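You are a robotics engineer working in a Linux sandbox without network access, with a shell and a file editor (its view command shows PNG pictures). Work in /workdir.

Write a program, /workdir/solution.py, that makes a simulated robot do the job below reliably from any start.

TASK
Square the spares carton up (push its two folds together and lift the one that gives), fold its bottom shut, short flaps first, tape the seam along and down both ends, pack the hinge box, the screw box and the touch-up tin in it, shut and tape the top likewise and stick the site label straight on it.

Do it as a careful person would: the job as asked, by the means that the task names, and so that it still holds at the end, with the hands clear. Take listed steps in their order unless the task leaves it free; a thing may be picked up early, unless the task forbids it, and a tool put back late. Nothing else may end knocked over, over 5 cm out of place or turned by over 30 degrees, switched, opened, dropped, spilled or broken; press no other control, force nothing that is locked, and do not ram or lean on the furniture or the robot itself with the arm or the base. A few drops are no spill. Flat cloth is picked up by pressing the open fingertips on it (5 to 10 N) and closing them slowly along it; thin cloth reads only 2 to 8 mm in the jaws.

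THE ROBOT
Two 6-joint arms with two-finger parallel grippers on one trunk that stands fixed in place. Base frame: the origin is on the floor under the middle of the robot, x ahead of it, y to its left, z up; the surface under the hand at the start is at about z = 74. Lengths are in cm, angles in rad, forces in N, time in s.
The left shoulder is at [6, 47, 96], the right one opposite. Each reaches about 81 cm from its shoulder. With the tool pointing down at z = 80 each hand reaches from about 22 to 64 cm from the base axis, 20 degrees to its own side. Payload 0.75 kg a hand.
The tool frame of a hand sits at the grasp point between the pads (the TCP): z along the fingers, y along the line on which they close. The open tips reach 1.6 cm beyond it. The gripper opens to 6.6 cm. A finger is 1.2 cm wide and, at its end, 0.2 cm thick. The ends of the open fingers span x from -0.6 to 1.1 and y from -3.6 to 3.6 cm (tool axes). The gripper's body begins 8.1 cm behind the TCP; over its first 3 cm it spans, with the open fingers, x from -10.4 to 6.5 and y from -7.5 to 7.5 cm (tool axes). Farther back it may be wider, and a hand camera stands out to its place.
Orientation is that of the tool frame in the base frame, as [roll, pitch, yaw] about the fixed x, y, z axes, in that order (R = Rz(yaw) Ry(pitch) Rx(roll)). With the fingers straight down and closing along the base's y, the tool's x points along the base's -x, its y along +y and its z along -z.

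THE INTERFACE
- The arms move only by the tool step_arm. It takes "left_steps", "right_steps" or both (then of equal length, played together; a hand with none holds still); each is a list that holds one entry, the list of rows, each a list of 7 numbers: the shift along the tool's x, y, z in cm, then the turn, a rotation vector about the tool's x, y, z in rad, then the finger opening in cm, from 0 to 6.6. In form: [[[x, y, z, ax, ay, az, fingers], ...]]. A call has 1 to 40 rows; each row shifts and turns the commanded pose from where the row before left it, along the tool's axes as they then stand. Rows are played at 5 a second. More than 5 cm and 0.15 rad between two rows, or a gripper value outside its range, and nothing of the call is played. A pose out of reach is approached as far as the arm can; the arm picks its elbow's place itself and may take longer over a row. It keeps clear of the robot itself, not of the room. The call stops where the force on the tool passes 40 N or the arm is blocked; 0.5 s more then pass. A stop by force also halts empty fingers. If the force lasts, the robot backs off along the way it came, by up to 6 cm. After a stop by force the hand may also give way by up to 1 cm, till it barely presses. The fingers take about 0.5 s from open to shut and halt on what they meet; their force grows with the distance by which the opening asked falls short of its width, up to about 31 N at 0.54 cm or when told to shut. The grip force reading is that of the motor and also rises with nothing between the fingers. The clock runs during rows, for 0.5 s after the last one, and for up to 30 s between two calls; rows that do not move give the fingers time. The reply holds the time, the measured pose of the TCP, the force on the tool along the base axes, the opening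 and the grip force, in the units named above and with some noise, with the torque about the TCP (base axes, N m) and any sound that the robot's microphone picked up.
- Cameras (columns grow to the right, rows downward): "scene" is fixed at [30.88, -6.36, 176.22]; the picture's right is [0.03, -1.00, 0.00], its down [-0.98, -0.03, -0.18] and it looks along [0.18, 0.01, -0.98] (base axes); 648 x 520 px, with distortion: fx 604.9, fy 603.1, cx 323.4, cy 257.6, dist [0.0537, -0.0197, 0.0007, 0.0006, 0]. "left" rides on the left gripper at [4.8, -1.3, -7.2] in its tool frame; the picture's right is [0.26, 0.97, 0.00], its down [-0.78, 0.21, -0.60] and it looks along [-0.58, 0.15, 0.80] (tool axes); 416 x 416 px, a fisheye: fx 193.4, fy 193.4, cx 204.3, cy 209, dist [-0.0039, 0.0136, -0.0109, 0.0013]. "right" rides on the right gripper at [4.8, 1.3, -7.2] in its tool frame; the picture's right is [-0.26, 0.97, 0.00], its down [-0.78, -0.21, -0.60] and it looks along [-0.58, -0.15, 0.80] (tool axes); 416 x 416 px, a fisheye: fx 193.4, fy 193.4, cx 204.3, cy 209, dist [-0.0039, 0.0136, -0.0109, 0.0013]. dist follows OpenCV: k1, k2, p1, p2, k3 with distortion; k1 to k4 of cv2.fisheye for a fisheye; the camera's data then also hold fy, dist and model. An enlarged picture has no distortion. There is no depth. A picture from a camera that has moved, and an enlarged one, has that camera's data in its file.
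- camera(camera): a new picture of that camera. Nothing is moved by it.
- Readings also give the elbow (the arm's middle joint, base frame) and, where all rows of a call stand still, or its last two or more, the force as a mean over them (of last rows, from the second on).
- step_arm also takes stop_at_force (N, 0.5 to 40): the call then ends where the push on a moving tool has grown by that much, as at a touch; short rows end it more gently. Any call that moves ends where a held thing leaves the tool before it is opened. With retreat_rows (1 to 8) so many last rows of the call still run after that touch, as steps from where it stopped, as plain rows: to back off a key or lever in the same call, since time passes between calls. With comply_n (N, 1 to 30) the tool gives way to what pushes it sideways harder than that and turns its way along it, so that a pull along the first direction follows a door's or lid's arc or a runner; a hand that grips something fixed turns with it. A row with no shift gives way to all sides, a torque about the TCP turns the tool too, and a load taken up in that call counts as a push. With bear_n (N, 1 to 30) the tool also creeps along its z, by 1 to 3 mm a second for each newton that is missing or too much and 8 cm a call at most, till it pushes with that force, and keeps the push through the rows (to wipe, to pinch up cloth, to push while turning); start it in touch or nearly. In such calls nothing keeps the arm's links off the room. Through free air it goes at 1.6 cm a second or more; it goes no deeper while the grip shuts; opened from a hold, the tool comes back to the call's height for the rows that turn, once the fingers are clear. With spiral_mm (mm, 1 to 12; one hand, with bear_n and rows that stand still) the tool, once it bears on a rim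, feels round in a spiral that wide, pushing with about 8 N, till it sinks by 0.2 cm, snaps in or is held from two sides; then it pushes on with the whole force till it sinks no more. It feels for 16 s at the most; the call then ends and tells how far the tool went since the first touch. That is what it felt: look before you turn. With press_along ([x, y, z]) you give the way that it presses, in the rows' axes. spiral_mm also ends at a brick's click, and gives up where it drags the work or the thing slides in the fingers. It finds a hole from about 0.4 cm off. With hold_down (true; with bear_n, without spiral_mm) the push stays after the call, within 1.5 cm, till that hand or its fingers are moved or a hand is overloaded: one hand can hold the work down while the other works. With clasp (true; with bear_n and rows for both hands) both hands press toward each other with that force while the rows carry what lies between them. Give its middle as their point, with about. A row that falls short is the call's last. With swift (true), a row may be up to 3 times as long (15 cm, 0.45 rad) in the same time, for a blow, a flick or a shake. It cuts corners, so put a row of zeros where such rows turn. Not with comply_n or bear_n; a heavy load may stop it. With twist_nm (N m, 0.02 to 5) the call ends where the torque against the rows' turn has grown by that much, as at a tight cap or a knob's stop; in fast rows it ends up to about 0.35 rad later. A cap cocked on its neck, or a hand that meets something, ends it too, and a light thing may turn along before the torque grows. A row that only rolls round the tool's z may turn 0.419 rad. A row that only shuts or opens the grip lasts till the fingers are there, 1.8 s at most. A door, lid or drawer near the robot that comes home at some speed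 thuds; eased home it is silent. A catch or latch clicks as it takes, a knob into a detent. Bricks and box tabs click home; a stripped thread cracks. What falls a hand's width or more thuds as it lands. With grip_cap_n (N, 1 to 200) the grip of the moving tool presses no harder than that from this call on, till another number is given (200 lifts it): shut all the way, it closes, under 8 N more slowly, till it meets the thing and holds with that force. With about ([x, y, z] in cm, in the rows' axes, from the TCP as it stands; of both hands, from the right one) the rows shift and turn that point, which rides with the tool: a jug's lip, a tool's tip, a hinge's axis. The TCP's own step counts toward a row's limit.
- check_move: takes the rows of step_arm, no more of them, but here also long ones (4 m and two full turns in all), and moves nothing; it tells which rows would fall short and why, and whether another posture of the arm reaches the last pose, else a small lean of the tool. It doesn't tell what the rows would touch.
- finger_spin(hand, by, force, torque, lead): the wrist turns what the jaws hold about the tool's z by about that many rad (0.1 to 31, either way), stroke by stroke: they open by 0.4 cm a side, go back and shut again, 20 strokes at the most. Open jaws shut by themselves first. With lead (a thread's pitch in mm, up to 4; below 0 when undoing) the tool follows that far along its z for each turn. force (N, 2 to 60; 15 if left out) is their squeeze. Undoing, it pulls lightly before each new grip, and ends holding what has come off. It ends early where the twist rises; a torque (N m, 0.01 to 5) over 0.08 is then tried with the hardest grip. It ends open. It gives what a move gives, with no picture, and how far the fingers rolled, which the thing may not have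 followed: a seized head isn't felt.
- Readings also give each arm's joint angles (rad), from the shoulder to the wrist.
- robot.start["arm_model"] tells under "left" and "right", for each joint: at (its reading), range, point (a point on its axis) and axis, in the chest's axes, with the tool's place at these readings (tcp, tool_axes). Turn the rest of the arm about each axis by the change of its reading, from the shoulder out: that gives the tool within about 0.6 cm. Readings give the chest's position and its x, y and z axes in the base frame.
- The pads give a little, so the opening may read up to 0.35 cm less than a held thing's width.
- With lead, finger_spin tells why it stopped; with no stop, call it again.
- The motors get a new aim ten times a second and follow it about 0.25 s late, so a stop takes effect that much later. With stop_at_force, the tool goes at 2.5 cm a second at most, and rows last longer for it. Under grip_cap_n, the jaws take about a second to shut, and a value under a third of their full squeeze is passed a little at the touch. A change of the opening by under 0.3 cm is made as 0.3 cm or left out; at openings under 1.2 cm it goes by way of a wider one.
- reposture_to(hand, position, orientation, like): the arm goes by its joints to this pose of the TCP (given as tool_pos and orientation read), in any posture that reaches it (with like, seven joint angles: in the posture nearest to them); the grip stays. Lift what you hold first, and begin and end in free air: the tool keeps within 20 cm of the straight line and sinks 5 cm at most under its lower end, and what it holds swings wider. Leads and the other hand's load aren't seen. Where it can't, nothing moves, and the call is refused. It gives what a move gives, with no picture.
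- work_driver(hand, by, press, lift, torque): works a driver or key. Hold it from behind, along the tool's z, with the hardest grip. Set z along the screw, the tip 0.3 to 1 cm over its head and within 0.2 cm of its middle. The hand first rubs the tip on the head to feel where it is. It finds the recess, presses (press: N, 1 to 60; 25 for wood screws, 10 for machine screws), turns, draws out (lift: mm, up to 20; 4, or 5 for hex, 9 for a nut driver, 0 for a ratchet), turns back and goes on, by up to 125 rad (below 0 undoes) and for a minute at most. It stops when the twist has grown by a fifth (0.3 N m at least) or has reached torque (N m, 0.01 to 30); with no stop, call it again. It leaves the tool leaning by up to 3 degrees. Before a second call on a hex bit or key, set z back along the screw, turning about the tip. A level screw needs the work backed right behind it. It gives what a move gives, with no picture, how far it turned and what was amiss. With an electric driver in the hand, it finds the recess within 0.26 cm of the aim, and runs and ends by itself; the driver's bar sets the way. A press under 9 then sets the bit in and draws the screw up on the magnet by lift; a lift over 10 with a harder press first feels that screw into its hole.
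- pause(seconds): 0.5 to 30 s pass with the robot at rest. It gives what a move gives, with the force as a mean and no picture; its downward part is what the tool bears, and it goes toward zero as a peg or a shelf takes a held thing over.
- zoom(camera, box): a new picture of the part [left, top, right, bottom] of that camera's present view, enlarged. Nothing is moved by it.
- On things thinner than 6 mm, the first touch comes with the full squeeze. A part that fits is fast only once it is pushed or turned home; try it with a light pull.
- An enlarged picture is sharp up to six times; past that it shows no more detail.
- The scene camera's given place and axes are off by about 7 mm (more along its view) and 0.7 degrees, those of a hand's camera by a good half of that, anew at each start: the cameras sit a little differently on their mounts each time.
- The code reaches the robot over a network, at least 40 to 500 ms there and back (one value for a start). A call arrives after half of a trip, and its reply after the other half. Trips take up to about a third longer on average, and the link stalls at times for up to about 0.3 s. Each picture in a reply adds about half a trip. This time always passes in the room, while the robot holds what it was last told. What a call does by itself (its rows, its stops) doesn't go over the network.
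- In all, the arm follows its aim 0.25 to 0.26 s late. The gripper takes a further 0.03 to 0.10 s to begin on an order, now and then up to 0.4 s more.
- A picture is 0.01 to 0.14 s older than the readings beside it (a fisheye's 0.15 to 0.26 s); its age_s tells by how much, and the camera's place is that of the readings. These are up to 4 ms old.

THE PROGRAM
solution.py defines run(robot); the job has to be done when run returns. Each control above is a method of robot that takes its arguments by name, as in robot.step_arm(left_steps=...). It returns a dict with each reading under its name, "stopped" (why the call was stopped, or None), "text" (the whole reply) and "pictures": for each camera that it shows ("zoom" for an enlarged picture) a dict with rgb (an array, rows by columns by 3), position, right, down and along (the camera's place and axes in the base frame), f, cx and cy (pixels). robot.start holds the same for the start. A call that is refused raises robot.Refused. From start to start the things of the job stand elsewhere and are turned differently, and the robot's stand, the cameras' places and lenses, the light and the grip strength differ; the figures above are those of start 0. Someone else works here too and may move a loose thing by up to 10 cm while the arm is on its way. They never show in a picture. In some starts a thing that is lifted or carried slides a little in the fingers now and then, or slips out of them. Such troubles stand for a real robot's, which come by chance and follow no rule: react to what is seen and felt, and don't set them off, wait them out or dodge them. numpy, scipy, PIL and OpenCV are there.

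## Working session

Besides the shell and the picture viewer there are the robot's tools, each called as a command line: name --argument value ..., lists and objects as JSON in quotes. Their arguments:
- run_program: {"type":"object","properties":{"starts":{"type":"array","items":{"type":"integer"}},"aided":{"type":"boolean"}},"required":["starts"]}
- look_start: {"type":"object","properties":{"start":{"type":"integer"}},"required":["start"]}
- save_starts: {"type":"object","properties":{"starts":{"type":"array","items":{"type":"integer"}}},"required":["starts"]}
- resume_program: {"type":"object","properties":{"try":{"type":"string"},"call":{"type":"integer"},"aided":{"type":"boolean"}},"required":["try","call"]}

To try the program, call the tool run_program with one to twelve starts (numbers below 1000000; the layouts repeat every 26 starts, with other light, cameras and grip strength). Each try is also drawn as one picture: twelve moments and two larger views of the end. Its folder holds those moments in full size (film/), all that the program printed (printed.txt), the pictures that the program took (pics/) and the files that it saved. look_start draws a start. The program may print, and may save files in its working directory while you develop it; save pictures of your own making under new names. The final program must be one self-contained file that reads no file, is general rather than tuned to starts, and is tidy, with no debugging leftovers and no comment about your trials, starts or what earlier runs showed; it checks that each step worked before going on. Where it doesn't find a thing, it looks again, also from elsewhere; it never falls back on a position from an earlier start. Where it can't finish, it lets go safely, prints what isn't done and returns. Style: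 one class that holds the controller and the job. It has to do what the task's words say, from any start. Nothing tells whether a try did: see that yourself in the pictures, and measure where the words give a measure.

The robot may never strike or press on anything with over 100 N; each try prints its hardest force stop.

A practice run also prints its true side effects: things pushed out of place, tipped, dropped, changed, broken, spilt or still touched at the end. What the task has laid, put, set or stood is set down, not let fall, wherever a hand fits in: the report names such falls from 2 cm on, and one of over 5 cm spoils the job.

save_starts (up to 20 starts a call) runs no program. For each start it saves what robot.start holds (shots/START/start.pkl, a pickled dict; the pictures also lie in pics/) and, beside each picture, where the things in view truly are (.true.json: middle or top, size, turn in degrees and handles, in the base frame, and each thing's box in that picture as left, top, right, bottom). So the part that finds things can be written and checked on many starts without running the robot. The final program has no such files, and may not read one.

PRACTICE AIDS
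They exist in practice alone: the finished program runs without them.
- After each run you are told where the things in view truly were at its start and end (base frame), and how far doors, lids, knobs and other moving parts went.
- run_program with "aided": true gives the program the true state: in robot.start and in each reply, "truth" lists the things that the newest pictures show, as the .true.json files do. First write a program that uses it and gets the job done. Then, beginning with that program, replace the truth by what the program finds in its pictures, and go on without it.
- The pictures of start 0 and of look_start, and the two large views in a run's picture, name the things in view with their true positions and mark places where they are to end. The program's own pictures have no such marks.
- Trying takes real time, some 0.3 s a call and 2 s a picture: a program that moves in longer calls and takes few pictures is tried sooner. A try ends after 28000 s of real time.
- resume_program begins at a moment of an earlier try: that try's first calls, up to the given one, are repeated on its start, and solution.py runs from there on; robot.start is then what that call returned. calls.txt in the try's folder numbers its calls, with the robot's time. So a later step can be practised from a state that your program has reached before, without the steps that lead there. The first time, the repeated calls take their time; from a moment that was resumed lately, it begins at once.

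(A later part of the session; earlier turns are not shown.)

```bash
cd /workdir/src; ls -la; wc -l *.py; grep -n "near\b\|near\[\|FLATTEST\|NEAR" *.py
```

```text
total 240
drwxr-xr-x  2 agent agent  4096 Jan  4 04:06 .
drwxr-xr-x 13 agent agent  4096 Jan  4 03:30 ..
-rw-r--r--  1 agent agent  7776 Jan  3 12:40 10_geom.py
-rw-r--r--  1 agent agent  6005 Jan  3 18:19 20_shapes.py
-rw-r--r--  1 agent agent 31889 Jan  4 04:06 25_scripts.py
-rw-r--r--  1 agent agent  9755 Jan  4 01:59 30_vision.py
-rw-r--r--  1 agent agent 12899 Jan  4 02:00 40_motion.py
-rw-r--r--  1 agent agent  5645 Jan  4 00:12 45_planning.py
-rw-r--r--  1 agent agent  9018 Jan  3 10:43 50_seeing.py
-rw-r--r--  1 agent agent  9039 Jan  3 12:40 55_finding.py
-rw-r--r--  1 agent agent 28547 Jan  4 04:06 60_job.py
-rw-r--r--  1 agent agent    43 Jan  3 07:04 90_run.py
-rw-r--r--  1 agent agent 14015 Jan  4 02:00 dev_overlay.py
-rw-r--r--  1 agent agent  2289 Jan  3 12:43 dry.py
-rwxr-xr-x  1 agent agent   474 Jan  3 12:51 dryall.sh
-rw-r--r--  1 agent agent   414 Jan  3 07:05 ed.py
-rw-r--r--  1 agent agent  1372 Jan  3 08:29 ev.py
-rw-r--r--  1 agent agent  2568 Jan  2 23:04 fake.py
-rw-r--r--  1 agent agent  1034 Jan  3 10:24 gv.py
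-rw-r--r--  1 agent agent   389 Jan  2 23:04 mk.py
-rw-r--r--  1 agent agent  1938 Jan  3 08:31 pl.py
-rwxr-xr-x  1 agent agent   315 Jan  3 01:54 st.sh
-rw-r--r--  1 agent agent  2747 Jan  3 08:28 vz.py
-rw-r--r--  1 agent agent  2918 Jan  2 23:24 x_collect.py
-rw-r--r--  1 agent agent  1460 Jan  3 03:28 x_crease.py
-rw-r--r--  1 agent agent  1836 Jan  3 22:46 x_cut.py
-rw-r--r--  1 agent agent   633 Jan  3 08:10 x_flip.py
-rw-r--r--  1 agent agent   630 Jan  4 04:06 x_job.py
-rw-r--r--  1 agent agent   716 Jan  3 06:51 x_label.py
-rw-r--r--  1 agent agent  3171 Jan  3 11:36 x_lever.py
-rw-r--r--  1 agent agent  1923 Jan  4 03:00 x_near.py
-rw-r--r--  1 agent agent  1649 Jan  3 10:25 x_tape.py
   241 10_geom.py
   117 20_shapes.py
   522 25_scripts.py
   180 30_vision.py
   240 40_motion.py
    95 45_planning.py
   136 50_seeing.py
   155 55_finding.py
   525 60_job.py
     4 90_run.py
   235 dev_overlay.py
    40 dry.py
     7 ed.py
    20 ev.py
    44 fake.py
    17 gv.py
     6 mk.py
    34 pl.py
    42 vz.py
    52 x_collect.py
    20 x_crease.py
    35 x_cut.py
    17 x_flip.py
    20 x_job.py
    16 x_label.py
    49 x_lever.py
    41 x_near.py
    32 x_tape.py
  2942 total
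10_geom.py:178:def ik_near(hand, T, near):
10_geom.py:179:    q, spare = ik(hand, T, near[4] < 0)
10_geom.py:180:    return near + wrap(q - near, 2 * math.pi), spare
25_scripts.py:14:LABEL_START = np.array([4.1, -4.2, 0])  # over which point of the lid the label's near edge hangs at first
25_scripts.py:18:NEAR_GUN = ('plate', 'carton', 'leaflet')
25_scripts.py:21:TAILS = {'inverted': 5.2, 'upright': 4.0}  # how far down the near end the tape gun's roller goes
25_scripts.py:22:FLATTEST = {'inverted': 6, 'upright': 24}  # the gun's least slope there, with the hand over the robot's plate
25_scripts.py:23:NEAR = {'inverted': (8, 0), 'upright': (0, 12)}  # the further slope and the tilt that are planned for
25_scripts.py:24:TAPING = {'heel': (0, -4, -8, -12), 'near': list(itertools.product(range(0, 28, 3), (0, 12))),
25_scripts.py:292:def taping(state, spot, grip, near, far=(141, 0), heel=0, prised=0, aside=0):
25_scripts.py:293:    """Rolls the gun up the far end, along the seam and down the near end, and tips its blade into the tape; the left hand keeps the carton still.
25_scripts.py:295:    Far (with a swing that brings the wrist nearer) and near (with a tilt) set the gun's slopes at the ends, heel is its tilt on the lid.
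25_scripts.py:310:        slope = max(-10, FLATTEST[state] + near[0] + prised / 4 - 3.2 * (tail - depth))
25_scripts.py:311:        return roller(along, -depth, slope, near[1]) @ pose(R=Rz(-prised))
25_scripts.py:338:            *pressed((0.07 * near[0] - 7.4) * X, -Z, [near_end(13.6, depth) for depth in np.linspace(1.3, tail, 3)]),
30_vision.py:29:    return cv2.remap(image, pixels[..., 0], pixels[..., 1], cv2.INTER_LINEAR)
30_vision.py:82:        near, far = np.minimum(*ends).max(axis=-1), np.maximum(*ends).min(axis=-1)
30_vision.py:83:        hit = (0 < near) & (near < far) & (near < depth)
30_vision.py:85:            hit &= norm((start + near[..., None] * way)[..., :2]) < 1
30_vision.py:86:        depth[hit], first[hit] = near[hit], i
40_motion.py:37:        return ik_near(hand, self.reading(hand), rough)[0] if abs(rough[4]) > 0.1 and rough[2] > 0.3 else rough
40_motion.py:61:    def posture(self, hand, T, flipped=False, near=None):
40_motion.py:63:        q, spare = ik(hand, T, flipped) if near is None else ik_near(hand, T, near)
40_motion.py:79:                        qs.append(q + (goal - q) * t if goal.ndim == 1 else self.posture(h, blend(self.place(h, q), goal, t), near=qs[-1]))
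40_motion.py:171:        """Postures up to the goal that keep clear of everything known, less so only near a tight start or end."""
40_motion.py:202:                out, spare = ik_near(hand, shifted(T, step), q)
45_planning.py:30:            q, reach = ik_near(hand, T, qs[-1])
45_planning.py:46:        """The values (x, y, yaw, ...) near the usual ones that leave the script most room."""
50_seeing.py:21:        """Views by the scene camera and by each empty hand that is near the thing."""
50_seeing.py:22:        near = [h for h in HANDS if self.load[h] is NO_LOAD and norm(self.aim(h)[:2, 3] - self.spots[name][:2]) < 42]
50_seeing.py:23:        self.latest = [self.look(camera) for camera in (*near, 'scene')]
60_job.py:8:            return [*tucking(rim), *closing(later), *taping(state, spot + DRIFT[state], gun_grip(), NEAR[state]),
60_job.py:30:        """Adds what a script sweeps near the table to the zone that is kept free of the goods."""
60_job.py:290:        steps = self.approach('gun', lambda: self.best(fetching, itertools.product([self.spots['gun']], TWISTS, ROLLS), NEAR_GUN), 'right')
60_job.py:319:        option = self.choose(returning, options, NEAR_GUN)[0]
60_job.py:328:        script = functools.partial(taping, self.state, self.spots[self.state], self.grip_on_gun, near=NEAR[self.state])
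60_job.py:455:        """How far the label's near edge is off this place on the lid, and how far it is turned against the seam."""
dev_overlay.py:120:                    q, r = ik_near(h, T, q); put(f'{h[0]}{n}reach', r + .3); put(f'{h[0]}{n}strength', strength(h, q, load['weight'])); m = q - b.errors[h][:6]; d = np.minimum(m - LIMITS[:, 0], LIMITS[:, 1] - m)
dev_overlay.py:149:                        m = self.motors(h); print(h[0], self.where().split(':')[0], self.calls, round(norm(self.push[h]), 1), self.load[h]['weight'], k.get('speed', 18), *m.round(3), *self.trail[h].round(2), *(1000 * (m - ik_near(h, self.sent[h], m)[0])).round(1), file=f)
fake.py:29:                s.T[h]=s.T[h]@G['pose'](row[:3],G['rotation'](row[3:6])); s.q[h],sp=G['ik_near'](h,s.T[h],s.q[h]); s.w[h]=row[6]
pl.py:24:                q,r=ik_near(h,T,q); put(f'{h[0]}{n}reach',r+.3); put(f'{h[0]}{n}strength',strength(h,q,load['weight'])); m=q-b.errors[h][:6]; d=np.minimum(m-LIMITS[:,0],LIMITS[:,1]-m)
vz.py:38:def true_carton(d,name,near):
vz.py:40:    return np.array([*t['top'][:2], near+wrap(t['yaw']-near,180), c if name=='inverted' else 180-c]+[T.get(f'{w} {f} flap',{}).get('now',0) for w in ('left','right','front','back')])
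x_near.py:16:    if MODE == 'low': kw['near'] = (18, 24)
```

```bash
cd /workdir/src; cat 25_scripts.py
```

```text
# ---------------------------------------------------------------- the moves
#
# A script is a list of steps. A step holds the arguments of Packer.move. With 'free' its hand finds its own way
# to the pose; 'passes' gives points that the work passes through, give or take its 'sway', 'rests' those on which it comes to stand.
# 'settle' names hands that are then in free air, 'feel' those on the table, 'holding' those with card in their jaws;
# 'rolls' is the way in which the gun lays tape, 'load' what the hand carries from this step on.

REMARKS = ('passes', 'sway', 'rests', 'holding', 'rolls', 'settle', 'feel', 'load')
BLADE = np.array([0, -3.3, 1.6])  # the end of a pad of the open hand
ROLLER = np.array([14.1, -5.2, 3.1])
GUN_BALLS = np.array([(3.65, 0.9, 2.9, 6), (10.5, -2.5, 2.9, 2.9), (14.1, -5.2, 1.5, 1.4), (14.1, -5.2, 4.7, 1.4), (-13.5, -1.75, 2.8, 1.9)])
LABEL_LOAD = dict(NO_LOAD, balls=np.array([(x, -0.27 * z, z, 1.8) for z in (5, 10) for x in (-2.5, 2.5, 2 + z / 2)]))
LABEL_START = np.array([4.1, -4.2, 0])  # over which point of the lid the label's near edge hangs at first
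ROLLS = (72, -72, 62, -62, 50, -50)  # how far the gun may be rolled before it is lifted
TWISTS = (0, 5, -5, 10, -10, 15, -15)  # and how far it may be turned on the table
DRAGS = [({'left': (left, 9.5, 0.9), 'right': (right, -17, 1.3)}, lean) for lean in (15, 28, 40) for right in (6, -2) for left in (-11, -6, 0)]
NEAR_GUN = ('plate', 'carton', 'leaflet')
DEEPEST = {'inverted': 135, 'upright': 127}  # how far the short flaps can be bent in
RESTING = {state: 0.56 * (angle - 9.5) for state, angle in DEEPEST.items()}  # and where they spring back to
TAILS = {'inverted': 5.2, 'upright': 4.0}  # how far down the near end the tape gun's roller goes
FLATTEST = {'inverted': 6, 'upright': 24}  # the gun's least slope there, with the hand over the robot's plate
NEAR = {'inverted': (8, 0), 'upright': (0, 12)}  # the further slope and the tilt that are planned for
TAPING = {'heel': (0, -4, -8, -12), 'near': list(itertools.product(range(0, 28, 3), (0, 12))),
          'far': sorted(itertools.product(range(115, 166, 5), (0, 4, 8)), key=lambda style: 2 * style[1] - style[0])}
PLACES = {'hinge box': (-7, -20), 'screw box': (6.7, 19), 'tin': (0.3, 0)}  # where along the seam each is packed, and the hand's roll there
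DRIFT = {'inverted': np.array([0.3, -1, 3.5]), 'upright': np.zeros(3)}  # how the carton gives way while its long flaps are folded
PITCH = 26  # the lean at which the hand's cameras fit between the long flaps
FLAP_OF = {'left': 0, 'right': 1}  # the short flap next to each hand while the seam runs across


def both(make, *values):
    """The poses of both hands for each of the values."""
    return {hand: [make(hand, value) for value in values] for hand in HANDS}


def unloaded(*hands):
    return {hand: np.zeros(3) for hand in hands}


def opened(width, hands=HANDS):
    return {hand: width for hand in hands}


def pinching(frame, along, out, lean, side=1):
    """The hand with a flap between its pads, leaning along the crease."""
    return frame @ pose([along, 0, out], axes(-Z * cos(lean) - X * sin(lean), side * X))


def nudging(rim, i, angle, along=0, lean=45, swing=0, out=6.3):
    """The hand with its fingertips on the outside of a flap; as that turns, they roll from one corner on to the other."""
    R = wall(rim, i)[:3, :3] @ Rz(swing) @ axes(Y * sin(lean) - Z * cos(lean), -Y)
    corner = 0.6 * np.clip((angle + lean - 90) / 20, -1, 1)
    return tip_at(app(flap(rim, i, angle), [along + corner * sin(swing), -0.2, out - corner * cos(swing)]), R, (corner, 0, 1.6))


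def at_fold(spot, hand, across, up, lean, corner=-0.6):
    """The hand beside the lying carton, leaning away from it, with a corner of its fingertips at this place."""
    inward = -SIDE[hand] * Y
    return placed(spot) @ tip_at([-1.5, across, up], axes(inward * sin(lean) - Z * cos(lean), inward), (corner, 0, 1.6))


def leaning(hand, point, lean):
    """The hand with its fingertips on a point, leaning towards its shoulder."""
    away = unit((point - shoulder(hand)) * [1, 1, 0])
    return tip_at(point, axes(away * sin(lean) - Z * cos(lean), -away), (0.6, 0, 1.6))


def flat_points(spot):
    return hull(lying([*spot[:3], 2]), 8.6, -18.8, 2)


def dragging(start, end, places, lean=15):
    """Presses on these places of the flat carton and draws it along; it takes both hands to turn it. Leaning, the left one reaches farther."""
    def point(hand, spot):
        return app(placed(spot), places[hand])

    def pressing(hand, spot, up=0):
        return leaning(hand, point(hand, spot) + up * Z, lean if hand == 'left' else 10)
    way = np.linspace(start, end, 4)
    pull = {hand: 3 * np.tanh((point(hand, end) - point(hand, start)) / 6) for hand in places}
    return [*({hand: pressing(hand, start, 5), 'jaws': {hand: 0}, 'free': True} for hand in places),
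            dict({hand: [pressing(hand, start)] * 2 for hand in places}, push=dict.fromkeys(places, [0 * Z, -12 * Z]), speed=6),
            dict({hand: [pressing(hand, spot) for spot in way[1:]] for hand in places}, push={hand: pull[hand] - 12 * Z for hand in places}, speed=6,
                 passes=np.vstack([flat_points(spot) for spot in way[1:]]), rests=np.array([point(hand, spot) - 4 * X for hand in places for spot in way])),
            dict({hand: [pressing(hand, end, up) for up in (0, 5)] for hand in places}, push=unloaded(*places))]


def blade(spot, across, up, lean=18):
    """The right hand with the end of one pad at this place by the lying carton's right fold; its other finger is over the carton."""
    return placed(spot) @ tip_at([-1.5, across, up], axes(Y * sin(lean) - Z * cos(lean), -X), BLADE)


def arc(spot, angle, radius=16.8):
    """That pad at the right fold, as the wall under it stands at this angle. On a steep wall it lies outside, and the other finger on top."""
    steep = ramp(angle, 45, 78)
    _, across, up = Rx(-angle) @ [0, steep * np.interp(angle, (78, 135), (0.35, 1.05)) - radius, -0.4 * steep]
    return blade(spot, across - 12, up + 0.4, np.interp(angle, (10, 45, 78), (18, 20, 8.7)))


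def swinging(spot, angles, forces=(5,), brace=(0, 0), **more):
    """Swings the right fold through these angles, bearing along its wall with these forces; the left hand pushes against that and down."""
    R = Rz(spot[2])
    pushes = [R @ Rx(-angle) @ (0, force, 2.5) for angle, force in zip(angles, itertools.cycle(forces))]
    return dict(right=[arc(spot, angle) for angle in angles], push={'right': pushes, 'left': -R @ (0, *brace)}, speed=6) | more


def squeezing(spot, height):
    """Feels for the table and pushes the flat carton's folds together, each at the height of its crease; that of the right one is given."""
    def hands(hand, up):
        return at_fold(spot, hand, 13.6, up, 20) if hand == 'left' else blade(spot, -30.7, up)
    across = Rz(spot[2])[:, 1]
    return [dict(left=hands('left', 6), jaws={'left': 4}, free=True), dict(right=hands('right', 6), jaws={'right': 6.6}, free=True),
            dict(both(hands, 1), speed=8, settle=HANDS),
            dict(both(hands, 0), push=dict.fromkeys(HANDS, -12 * Z), speed=3, wait=1, feel=HANDS),
            dict(right=blade(spot, -29.8, height + 0.9), push=unloaded('right'), speed=4),
            dict(right=blade(spot, -29.6, height + 0.2), speed=3, settle=['right']),
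            dict(right=[blade(spot, -29.5, height), blade(spot, -28.5, height)], speed=2, steady=True, passes=flat_points(spot)),
            dict(push={'left': -12 * Z - 9 * across, 'right': 16 * across}, wait=1)]


def levering(spot):
    """Lifts the right fold while it is still pushed."""
    return [swinging(spot, (9, 16, 25, 35), (15, 12, 8, 5), (7, 12), speed=3)]


def lowering(spot):
    """Lays the lifted fold down again."""
    return [swinging(spot, (24, 13, 4), brace=(3, 8)),
            dict(push=unloaded(*HANDS)),
            dict(left=[at_fold(spot, 'left', 14.5, up, 20) for up in (1, 7)], right=[blade(spot, -31, up) for up in (2, 7)])]


def propping(spot):
    """Takes hold of a carton that has sunk back halfway."""
    return [dict(left=at_fold(spot, 'left', 14.5, 6, 20), jaws={'left': 4}, free=True), dict(right=arc(spot, spot[3], 21), jaws={'right': 6.6}, free=True),
            dict(left=at_fold(spot, 'left', 13.4, 0, 20), right=arc(spot, spot[3], 18), speed=5, settle=['right']),
            swinging(spot, [spot[3] - 1.5], (9,), (6, 8), speed=3)]


def beside(spot, aside):
    return np.r_[app(placed(spot), -aside * Y)[:2], spot[2:]]


def raising(start, aside):
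    """Swings the right fold up and far beyond square, as the card springs back; to have room for that, the carton is pushed aside meanwhile."""
    spot = beside(start, aside)
    return [swinging(start, [max(45, start[3])], brace=(5, 0), left=at_fold(start, 'left', 13.4, 0.1, 20)),
            swinging(spot, [56], brace=(7, 0), left=at_fold(spot, 'left', 13.1, 0, 40)),
            swinging(spot, (66, 78, 90), (5, 6, 10), (3, 8)),
            swinging(spot, [90], [10]),
            dict(left=[at_fold(spot, 'left', 15, 1, 40), at_fold(spot, 'left', 30, 19, 30)]),
            swinging(spot, (100, 110, 120, 128, 136), (10, 8, 6, 5, 4), passes=hull(lying([*spot[:3], 135]), 8.6, -18.8, 135)),
            swinging(spot, (126, 115, 104, 92, 82), [3]),
            dict(right=[arc(spot, 80, 17.5), arc(spot, 74, 24)], push=unloaded('right'), speed=8)]


def shoving(start, end):
    """Pushes the lying carton across with the spread fingers of one hand."""
    hand = 'right' if end[1] > start[1] else 'left'

    def against(spot, away=0):
        return at_fold(spot, hand, -14.3 - away, 7.5, 50, 0.6) if hand == 'right' else at_fold(spot, hand, 11.7 + away, 3, 40, 0.6)
    return [{hand: against(start, 3), 'jaws': {hand: 6}, 'free': True}, {hand: [against(start), against(end), against(end, 3)], 'speed': 7}]


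def standing_up(spot, turn, end):
    """Pinches the short bottom flaps of the lying carton and stands it on its top flaps; turn is where it turns (x, y, lift)."""
    def hands(hand, rim, angle, out=6, lean=38):
        return pinching(flap(rim, FLAP_OF[hand], angle, 93), 2.5 * SIDE[hand], out, -lean * SIDE[hand], SIDE[hand])

    def first(hand, away):
        place = app(flap(lying(spot), FLAP_OF[hand], 0, spot[3]), [2.5 * SIDE[hand], 0, 6])
        return back(pose(place, hands(hand, square, 0)[:3, :3]), away) @ pose(R=Ry(2.5 * away))

    def turned(angle):
        x, y, yaw = np.array([turn[0], turn[1], end[2] - 90]) + max(0, 1 - angle / 45) * (middle - [turn[0], turn[1], end[2] - 90])
        height = TABLE + 2 + 13.7 * sin(angle) + 8.9 * cos(angle) + turn[2] * sin(angle)
        return pose([x, y, height], Rz(yaw) @ Ry(angle)) @ pose(-5.1 * X, np.column_stack([Y, -Z, -X]))

    middle = np.r_[app(lying(spot), -5.1 * Z)[:2], spot[2]]
    square, down = lying([*middle, 90]), placed(end, RIM['inverted'] + 0.1)
    way = [turned(angle) for angle in range(10, 90, 10)] + [blend(turned(90), shifted(down, 1.2 * Z), t) for t in np.linspace(0, 1, 4)]
    swept = np.vstack([hull(rim, 8.6, -18.8, corner) for rim in way for corner in (77, 90)])
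    return [dict(left=first('left', 6), jaws={'left': 3.5}, free=True), dict(right=first('right', 6), jaws={'right': 3.5}, free=True),
            dict(both(first, 0), speed=6),
            dict(jaws=opened(0), wait=3, grip_cap_n=200, holding=HANDS),
            dict(both(lambda hand, rim: hands(hand, rim, -10), turned(0)), speed=5),
            dict(both(lambda hand, rim: hands(hand, rim, -20), *way), speed=10, passes=swept, sway=np.linspace(0, 6, len(swept)).clip(max=2)),
            dict(both(lambda hand, angle: hands(hand, down, angle), -20, -5), speed=4, rests=footprint(end)),
            dict(jaws=opened(4), wait=3),
            dict(both(lambda hand, out: hands(hand, down, -5, out, 22), 11.5))]


def gripping(spot):
    """What the hands have to do to stand the carton up from this spot, wherever it is to be turned."""
    steps = standing_up(np.r_[spot[:3], 76], (37, spot[1] / 2, 0), (38, spot[1] / 2, 90))
    return [*steps[:5], {hand: steps[5][hand][:4] for hand in HANDS}]


def squaring(spot, aside):
    """All that is done to the carton where it lies, and a centimetre's play for the left hand, which works at full stretch."""
    aside = max(0, aside)
    return [dict(left=at_fold(spot, 'left', 12.6, -0.5, 20), free=True), *squeezing(spot, 1), *levering(spot),
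            *raising(np.r_[spot, 35], aside), *shoving(beside(spot, aside + 0.01), spot), *gripping(spot)]


def creasing(state, spot):
    """Bends both short flaps in so far that they stay nearly shut; it takes the pads' grip to keep the tube from shearing."""
    def hands(hand, angle):
        side, pitch = SIDE[hand], np.interp(angle, (70, 115), (0, 19))
        R = wall(rim, FLAP_OF[hand], spot[3])[:3, :3] @ Rx(np.interp(angle, (0, 90), (12, 20)))
        return tip_at(app(flap(rim, FLAP_OF[hand], angle, spot[3]), [-0.074 * side * pitch, -0.2, 6.8]),
                      R @ axes(-side * X * sin(pitch) - Z * cos(pitch), side * X), (0, 2 * side, 1.6))

    def bending(angles):
        return {hand: [flap(rim, FLAP_OF[hand], angle)[:3, 1] * np.interp(angle, (first, 20, 135), (0, 3, 8)) for angle in angles] for hand in HANDS}
    rim, first = placed(spot, RIM[state]), min(5, *np.r_[spot, 0, 0][4:6]) - 13
    down, up = np.linspace(first, DEEPEST[state], 11), np.linspace(DEEPEST[state] - 15, 50, 5)
    return [dict(left=back(hands('left', first), 6), jaws={'left': 4}, free=True), dict(right=back(hands('right', first), 6), jaws={'right': 4}, free=True),
            dict(both(hands, *down), push=bending(down), speed=10),
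            dict(both(hands, *up), push=bending([70, 20, first]), speed=10),
            dict(both(lambda hand, away: back(hands(hand, 50), away), 7))]


def carrying(state, start, end, splay=0, lean=35):
    """Moves the carton by its upright long flaps, which are first bent outward by the splay. Leaning more, the left hand reaches farther."""
    def hands(hand, spot, up=0.0, away=0, angle=0):
        return back(pinching(flap(placed(spot, RIM[state] + up), 2 + (hand == 'left'), angle), 4, 6.5, lean if hand == 'left' else 10), away)
    way, bottom = np.linspace(start[:3], end[:3], 5), TABLE - RIM[state]
    return [dict(left=hands('left', start, 0, 6), jaws={'left': 4}, free=True), dict(right=hands('right', start, 0, 6), jaws={'right': 4}, free=True),
            dict(both(hands, start), speed=8),
            dict(jaws=opened(0), wait=3, grip_cap_n=200, holding=HANDS),
            dict(both(lambda hand, angle: hands(hand, start, angle=angle), -splay, 0), speed=8),
            dict(both(lambda hand, spot: hands(hand, spot, 1.2), *way), speed=10,
                 passes=np.vstack([hull(placed(spot, RIM[state]), 8.6, bottom) for spot in way[1:]])),
            dict(both(lambda hand, spot: hands(hand, spot, 0.1), end), speed=4, rests=footprint(end)),
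            dict(jaws=opened(3.5), wait=3),
< truncated lines 239-267 >
...or angle in angles]

    def right(*angles):
        return [nudging(rim, 2, angle, 1, lean, swing) for angle in angles]

    def backing(away):
        return shifted(nudging(rim, 2, 0, 1, lean, swing, -1.8), away * across)

    def straddle(angle):
        return tip_at(app(flap(rim, 3, angle), [5, -0.3, 6.3]) + 2.45 * across, rim[:3, :3] @ axes(-X - Z, -Z), (0.6, 0, 1.6))
    across = rim[:3, 1]
    return [dict(left=left(-5)[0], jaws={'left': 0}, free=True), dict(right=backing(3), jaws={'right': 0}, free=True),
            dict(left=left(15, 30, 45, 60, 75, 90), right=[backing(1), backing(0)], speed=6),
            dict(push={'left': -22 * Z}),
            dict(right=[backing(1.5), *right(-12, 3)], speed=8),
            dict(right=right(20, 35, 50, 65, 80, 90), speed=6,
                 push={'right': [-a * across - b * Z for a, b in ((6, 2), (6, 4), (5, 6), (3, 8), (1, 9), (0, 18))],
                       'left': [a * across - 22 * Z for a in (3, 3, 3, 2, 0, 0)]}),
            dict(left=left(75, 60, 35, 15), push=unloaded('left'), speed=8),
            dict(left=[shifted(left(15)[0], 4 * Z), shifted(straddle(30), 6 * Z), straddle(30)], jaws={'left': 4.6}),
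            dict(left=[straddle(angle) for angle in (50, 65, 80, 90)], speed=6,
                 push={'left': [a * across - b * Z for a, b in ((1, 1), (2, 4), (1, 8), (0, 12))]}),
            dict(right=back(right(90)[0], 8), push={'right': 0 * Z, 'left': -26 * Z})]


def taping(state, spot, grip, near, far=(141, 0), heel=0, prised=0, aside=0):
    """Rolls the gun up the far end, along the seam and down the near end, and tips its blade into the tape; the left hand keeps the carton still.

    Far (with a swing that brings the wrist nearer) and near (with a tilt) set the gun's slopes at the ends, heel is its tilt on the lid.
    Unless it lies well back at the ends, the push prises the jaws open; prised is how far that has turned it in them.
    """
    def roller(along, up, slope, tilt=0):
        R = Rz(np.interp(along, (-11, -5), (-far[1], 0))) @ Rx(tilt) @ axes(Y, -X * cos(slope) - Z * sin(slope))
        return rim @ tip_at([along, aside, up], R, ROLLER) @ grip

    def far_end(along, depth, less=0):
        roll_on_table = 118 + 5 * (RIM[state] - TABLE - depth)
        return roller(along, 0.29 * prised - depth, min(far[0], roll_on_table) - less)

    def lid(along, up, slope):
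        return roller(along, up, slope, heel * ramp(along, -11, -3)) @ pose(R=Rz(prised))

    def near_end(along, depth):
        slope = max(-10, FLATTEST[state] + near[0] + prised / 4 - 3.2 * (tail - depth))
        return roller(along, -depth, slope, near[1]) @ pose(R=Rz(-prised))

    def cutting(along, up, slope):
        return roller(along, up, slope) @ pose(R=Rz(-prised))

    def lifted(*poses):
        return dict(right=poses, push=unloaded('right'), speed=6)

    def pressed(force, way, poses):
        return [dict(right=T, push={'right': rim[:3, :3] @ force}, speed=5, rolls=rim[:3, :3] @ way) for T in poses]

    def seam(first, last):
        return pressed(-8 * Z, X, [lid(min(along + 0.8, 1.15 * along + 1.8, 11.6), 1.3, 79 - along) for along in range(first, last + 1, 2)])
    rim, tail = placed(spot, RIM[state]), TAILS[state]
    hold = nudging(rim, 3, 90, 3, 43, 25, 3.1)
    return [dict(right=far_end(-16, 5, 12), free=True, load=gun_load(grip)),
            dict(lifted(far_end(-14.4, 4.7, 3)), settle=['right']),
            *pressed(7 * X, Z, [far_end(-13.6, 4.5)]),
            *[lifted(far_end(-13.7, 4.5), far_end(-13.8, 2.6))] * (state == 'upright'),
            *pressed(7 * X, Z, [far_end(-13.6, depth) for depth in (2.3, 0.4)]),
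            lifted(far_end(-13.9, 0.4, 2), far_end(-14, -2.2, 14), lid(-12.4, 2.5, 105), lid(-11.2, 2.4, 90)),
            *seam(-11, -3),
            dict(push=unloaded('left')),
            dict(left=back(hold, 5), jaws={'left': 0}, free=True), dict(left=hold, speed=8),
            dict(push={'left': -19 * Z}),
            *seam(-1, 11),
            dict(lifted(lid(11.8, 1.9, 67), roller(14.4, 2, 35), near_end(14.6, 1.1)), push={'right': 0 * Z, 'left': -24 * Z}),
            *pressed((0.07 * near[0] - 7.4) * X, -Z, [near_end(13.6, depth) for depth in np.linspace(1.3, tail, 3)]),
            dict(right=[near_end(13.6, tail), cutting(13.6, -tail, 62)], push={'right': -2 * rim[:3, 0]}, speed=8),
            lifted(cutting(18, -3, 58), cutting(19, 9, 62)),
            dict(push=unloaded('left')), dict(left=back(hold, 5))]


def retracing(before, step, gain):
    """Rolls over the last stretch of the tape again, so much harder and a little farther."""
    T, force = step['right'], step['push']['right']
    start = before['right'] if 'rolls' in before else T
    return [dict(push=unloaded('right')),
            dict(right=[shifted(start, -0.5 * unit(force)), start, shifted(T, 0.5 * step['rolls'])], push={'right': np.outer((0, gain, gain), force)}, speed=5)]


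def gun_grip(turn=0):
    """The hand on the gun's handle, close to the roll, in the gun's frame."""
    return pose(HANDLE, Rz(turn) @ Rx(180))


def tipped(spot, roll, up=0):
    """The gun rolled on to its edge and drawn within reach. Lifted flat, it would swing nose down between the pads."""
    way = (shoulder('right') - placed(spot)[:3, 3]) * [1, 1, 0]
    step = abs(sin(roll)) * (6.1 * Z + max(0, norm(way) - 44) * unit(way)) + up * Z
    return shifted(placed(spot) @ pose((HANDLE - Rx(roll) @ HANDLE) * Y, Rx(roll)), step)


def fetching(spot, turn, roll):
    """The right hand takes the gun, rolls it on to its edge and lifts it."""
    grip = gun_grip(turn)
    return [dict(right=tipped(spot, 0, 10) @ grip, jaws={'right': 5.5}, free=True), dict(right=tipped(spot, 0, 6) @ grip, speed=8, settle=['right']),
            dict(right=tipped(spot, 0) @ grip, speed=8, stop_at_force=18),
            dict(jaws={'right': 0}, wait=3, grip_cap_n=200),
            dict(right=[tipped(spot, share * roll) @ grip for share in (0.25, 0.5, 0.75, 1)] + [tipped(spot, roll, 8) @ grip], speed=8, load=gun_load(grip))]


def returning(spot, grip, roll):
    """Lays the gun down where it was."""
    up = max(0, HANDLE[2] - grip[2, 3])
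    return [dict(right=tipped(spot, roll, 8) @ grip, free=True),
            dict(right=[tipped(spot, share * roll, up + 0.3) @ grip for share in (1, 0.75, 0.5, 0.25, 0)], speed=8),
            dict(right=tipped(spot, 0, up) @ grip, load=NO_LOAD),
            dict(jaws={'right': 3.8}, wait=3),
            dict(right=tipped(spot, 0, 10) @ grip)]


def gun_load(grip):
    held = inv(grip)
    return {'balls': carried(held, GUN_BALLS), 'point': app(held, ROLLER), 'weight': 3.5, 'middle': app(held, [2, 0, 2.9]), 'dip': 0.4}


def taking(name, spot, hold, draw, tilt):
    """The left hand takes one of the goods with this hold and lifts it, after drawing it aside. Tilted, it reaches farther."""
    T = placed(spot, TABLE + abs(tilt) / 30) @ hold @ pose(tilt / 64 * Y, Rx(tilt))
    box = np.array(list(itertools.product(np.linspace(-0.5, 0.5, 5), (-0.5, 0.5), (0.5, 1)))) * GOODS[name]
    return [dict(left=shifted(T, 9 * Z), jaws={'left': 6.6}, free=True), dict(left=shifted(T, 4.5 * Z), speed=8, settle=['left']),
            dict(left=T, speed=8, stop_at_force=18),
            dict(jaws={'left': 0}, wait=6, grip_cap_n=15),
            dict(left=[shifted(T, draw + 0.6 * Z), shifted(T, draw + 8 * Z)], speed=10, passes=app(placed(spot), box) + draw + 2 * Z)]


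def goods_hold(name, along, turn, pitch):
    return pose(R=Rz(turn)) @ pose([along, 0, GOODS[name][2] - 1.2], axes(X * sin(pitch) - Z * cos(pitch), -X))


def goods_load(name, hold):
    length, width, height = GOODS[name]
    balls = np.array([(x, 0, height / 2, 0.58 * width) for x in np.linspace(width - length, length - width, 3) / 2])
    return dict(NO_LOAD, balls=carried(inv(hold), balls), weight=1.5)


def setting_down(way, width):
    """The left hand lowers what it holds through these poses, lets go and goes back the same way."""
    return [dict(left=way[0], free=True), dict(left=way[1:-1], speed=10), dict(left=way[-1], speed=4),
            dict(left=way[-1], jaws={'left': width + 1.1}, wait=3, load=NO_LOAD),
            dict(left=[back(way[-1], 3), *way[-3::-1]], speed=10)]


def parking(name, spot, hold):
    return setting_down([placed(spot, TABLE + up) @ hold for up in (8, 5, 2, 0.15)], GOODS[name][1])


def packing(name, spot, height=2.4):
    """Lowers one of the goods, held at this height over its bottom, between the upright flaps."""
    def hand(share, up):
        along, roll = np.multiply(PLACES[name], share)
        place = [along, np.interp(up, (2, 6, 12, 20), (-2.2, -2.5, -2.7, -1.6)), up + height * cos(roll) + GOODS[name][1] / 2 * abs(sin(roll))]
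        return placed(spot, TABLE + 1) @ pose(place, Ry(-roll) @ Rz(-90) @ axes(X * sin(PITCH) - Z * cos(PITCH), -X))
    return setting_down([hand(0, 20), hand(0.3, 12), hand(0.9, 6), hand(1, 2), hand(1, 0)], GOODS[name][1])


def drawing(state, start, end):
    """The right hand presses on the lid of the taped carton and draws it along; bottom up, that works only along the seam."""
    def hand(spot, up):
        return placed(spot, RIM[state]) @ tip_at([0, -1.5, up], axes(-Z * cos(12) - Y * sin(12), Y), (0.6, 0, 1.6))
    return [dict(right=hand(start, 4), jaws={'right': 6.6}, free=True),
            dict(right=[hand(start, 0)] * 2, push={'right': [0 * Z, (-18 if state == 'upright' else -8) * Z]}, speed=6),
            dict(right=hand(end, 0), speed=5, passes=hull(placed(end), RIM[state] - TABLE, 0), rests=footprint(end) - 2 * X),
            dict(right=[hand(end, up) for up in (0, 5)], push=unloaded('right'))]


def label_grip(turn=-15):
    """The left hand on the end of the label, turned by so much, in a frame at that end with x away from the label."""
    return pose(R=Rz(180) @ Ry(20 / cos(turn))) @ tip_at(1.6 * X, Rz(turn) @ axes(X, Y))


def peeling(spot, grip):
    """The left hand takes the label by the end that overhangs its feeder and draws it off."""
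    def hand(away, up, short=0):
        return back(placed(spot, LABEL_HEIGHT) @ pose([-6.05 - away, 0, 0.55 + up], Rz(180)) @ grip, short)
    return [dict(left=hand(0, 0, 7), jaws={'left': 2.6}, free=True), dict(left=hand(0, 0, 2), speed=5, settle=['left']), dict(left=hand(0, 0), speed=4),
            dict(jaws={'left': 0}, wait=3, grip_cap_n=200),
            dict(left=[hand(2, 0.3), hand(5, 0.8), hand(9, 2), hand(12, 5)], speed=6),
            dict(left=hand(12, 14), speed=8, load=LABEL_LOAD)]


def clasping(hand, pivot, roll, slope, away=0.0, twist=0):
    """The hand against a long wall of the shut carton, which is rolled about the line between the hands."""
    inward = SIDE[hand] * Y
    R = Ry(twist) @ axes(inward * cos(slope) - Z * sin(slope), Z)
    return pivot @ pose(R=Ry(roll)) @ tip_at(-inward * (8.9 + away + 0.6 * abs(sin(slope))), R)


def sliding(start, end, roll=0, slope=32):
    """Turns the shut, inverted carton and slides it across, lightly clasped between both hands; roll and slope are the right one's."""
    def hands(hand, spot, away=0, up=0):
        pivot = placed(spot, RIM['inverted'] - 6 + up) @ pose(X)
        return clasping(hand, pivot, *((np.clip(180 - spot[2], 0, 25), 42) if hand == 'left' else (roll, slope)), away)
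    way = np.linspace(start[:3], end[:3], 3)
    return [dict(left=hands('left', start, 3), jaws={'left': 5.5}, free=True), dict(right=hands('right', start, 3), jaws={'right': 5.5}, free=True),
            dict(both(hands, start), speed=5),
            dict(push={hand: 6 * SIDE[hand] * Rz(start[2])[:, 1] for hand in HANDS}),
            dict(both(lambda hand, spot: hands(hand, spot, up=0.6), *way), speed=5, passes=hull(placed(end), 18.8, 0), rests=footprint(end)),
            dict(both(hands, end), push=unloaded(*HANDS)),
            dict(both(lambda hand, away: hands(hand, end, away), 3))]


def flipping(start, end):
    """Clasps the inverted carton by its long walls, at its centre of mass, and turns it over in the air.

    The hands are crossed, so that all four fingertips bear and the carton cannot swing between two of them.
    """
    def hands(hand, frame, roll=0, away=0):
        twist = -45 * SIDE[hand]
        return clasping(hand, frame, roll, 8 * cos(roll + twist), away, twist)
    pivot, high, rolls = placed(start, RIM['inverted'] - 6.5), placed(end, 94), range(0, 181, 15)
    swept = [hull(high @ pose(R=Ry(roll)) @ pose(6.5 * Z), 0, -18.8) for roll in rolls[::2]]
    return [dict(left=hands('left', pivot, 0, 2.5), jaws={'left': 5.5}, free=True), dict(right=hands('right', pivot, 0, 2.5), jaws={'right': 5.5}, free=True),
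            dict(both(hands, pivot), speed=5),
            dict(push={hand: 11 * SIDE[hand] * pivot[:3, 1] for hand in HANDS}),
            dict(both(hands, shifted(pivot, 3.3 * Z)), speed=8),
            dict(both(lambda hand, roll: hands(hand, high, roll), *rolls), speed=10, passes=np.vstack(swept)),
            dict(both(lambda hand, height: hands(hand, placed(end, height), 180), 84, 80.7), speed=6,
                 rests=footprint(end), passes=hull(placed(end), 19, 0)),
            dict(push=unloaded(*HANDS)),
            dict(both(lambda hand, away: hands(hand, placed(end, 82), 180, away), 3), speed=6)]


def on_label(rim, along, across, up=0.0):
    """The right hand with its fingertips on the label."""
    return rim @ tip_at([along, LABEL_START[1] + across, up], axes(-Z * cos(33) - Y * sin(33), Y), (0.6, 0, 1.6))


def dabbing(rim, places):
    """Presses on the label at each of these places and stays on the last; rubbing would drag the carton along."""
    marks = [(*place, *mark) for place in places for mark in ((1.2, 0), (0, 0), (0, 12), (0, 12), (0, 0), (1.2, 0))][:-2]
    return dict(right=[on_label(rim, *mark[:3]) for mark in marks], push={'right': [-mark[3] * Z for mark in marks]}, speed=7)


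def labelling(rim, grip):
    """Lays the label on the lid, far end first, and lets go while the right hand holds it down."""
    def lay(along, up):
        return rim @ pose(LABEL_START + [along, 0, up]) @ grip
    return [dict(left=lay(0, 11), free=True), dict(left=lay(0, 7.8), speed=6),
            dict(left=[lay(0, 5.5), lay(1, 3.5), lay(1.6, 1.2)], speed=4),
            dict(right=on_label(rim, -3.8, 0, 5), jaws={'right': 1.7}, free=True), dabbing(rim, [(-3.8, 0), (0, 0)]),
            dict(left=lay(1.6, 1.8), jaws={'left': 1.4}, wait=2, load=NO_LOAD),
            dict(left=lay(5, 1.8), speed=2), dict(left=[lay(7, 3), lay(9, 8)], speed=6),
            dict(right=[on_label(rim, 0, 0, up) for up in (0, 3)], push=unloaded('right'), speed=7)]


def smoothing(rim):
    """Presses the rest of the label down."""
    places = [(3.8, 0), (3.8, 2.5), (0, 2.5), (-3.8, 2.5), (-3.8, -2.5), (0, -2.5), (3.8, -2.5)]
    return [dict(right=on_label(rim, 0, 0, 3), jaws={'right': 1.7}, free=True), dabbing(rim, places),
            dict(right=[on_label(rim, *places[-1], up) for up in (0, 8)], push=unloaded('right'), speed=8)]
```

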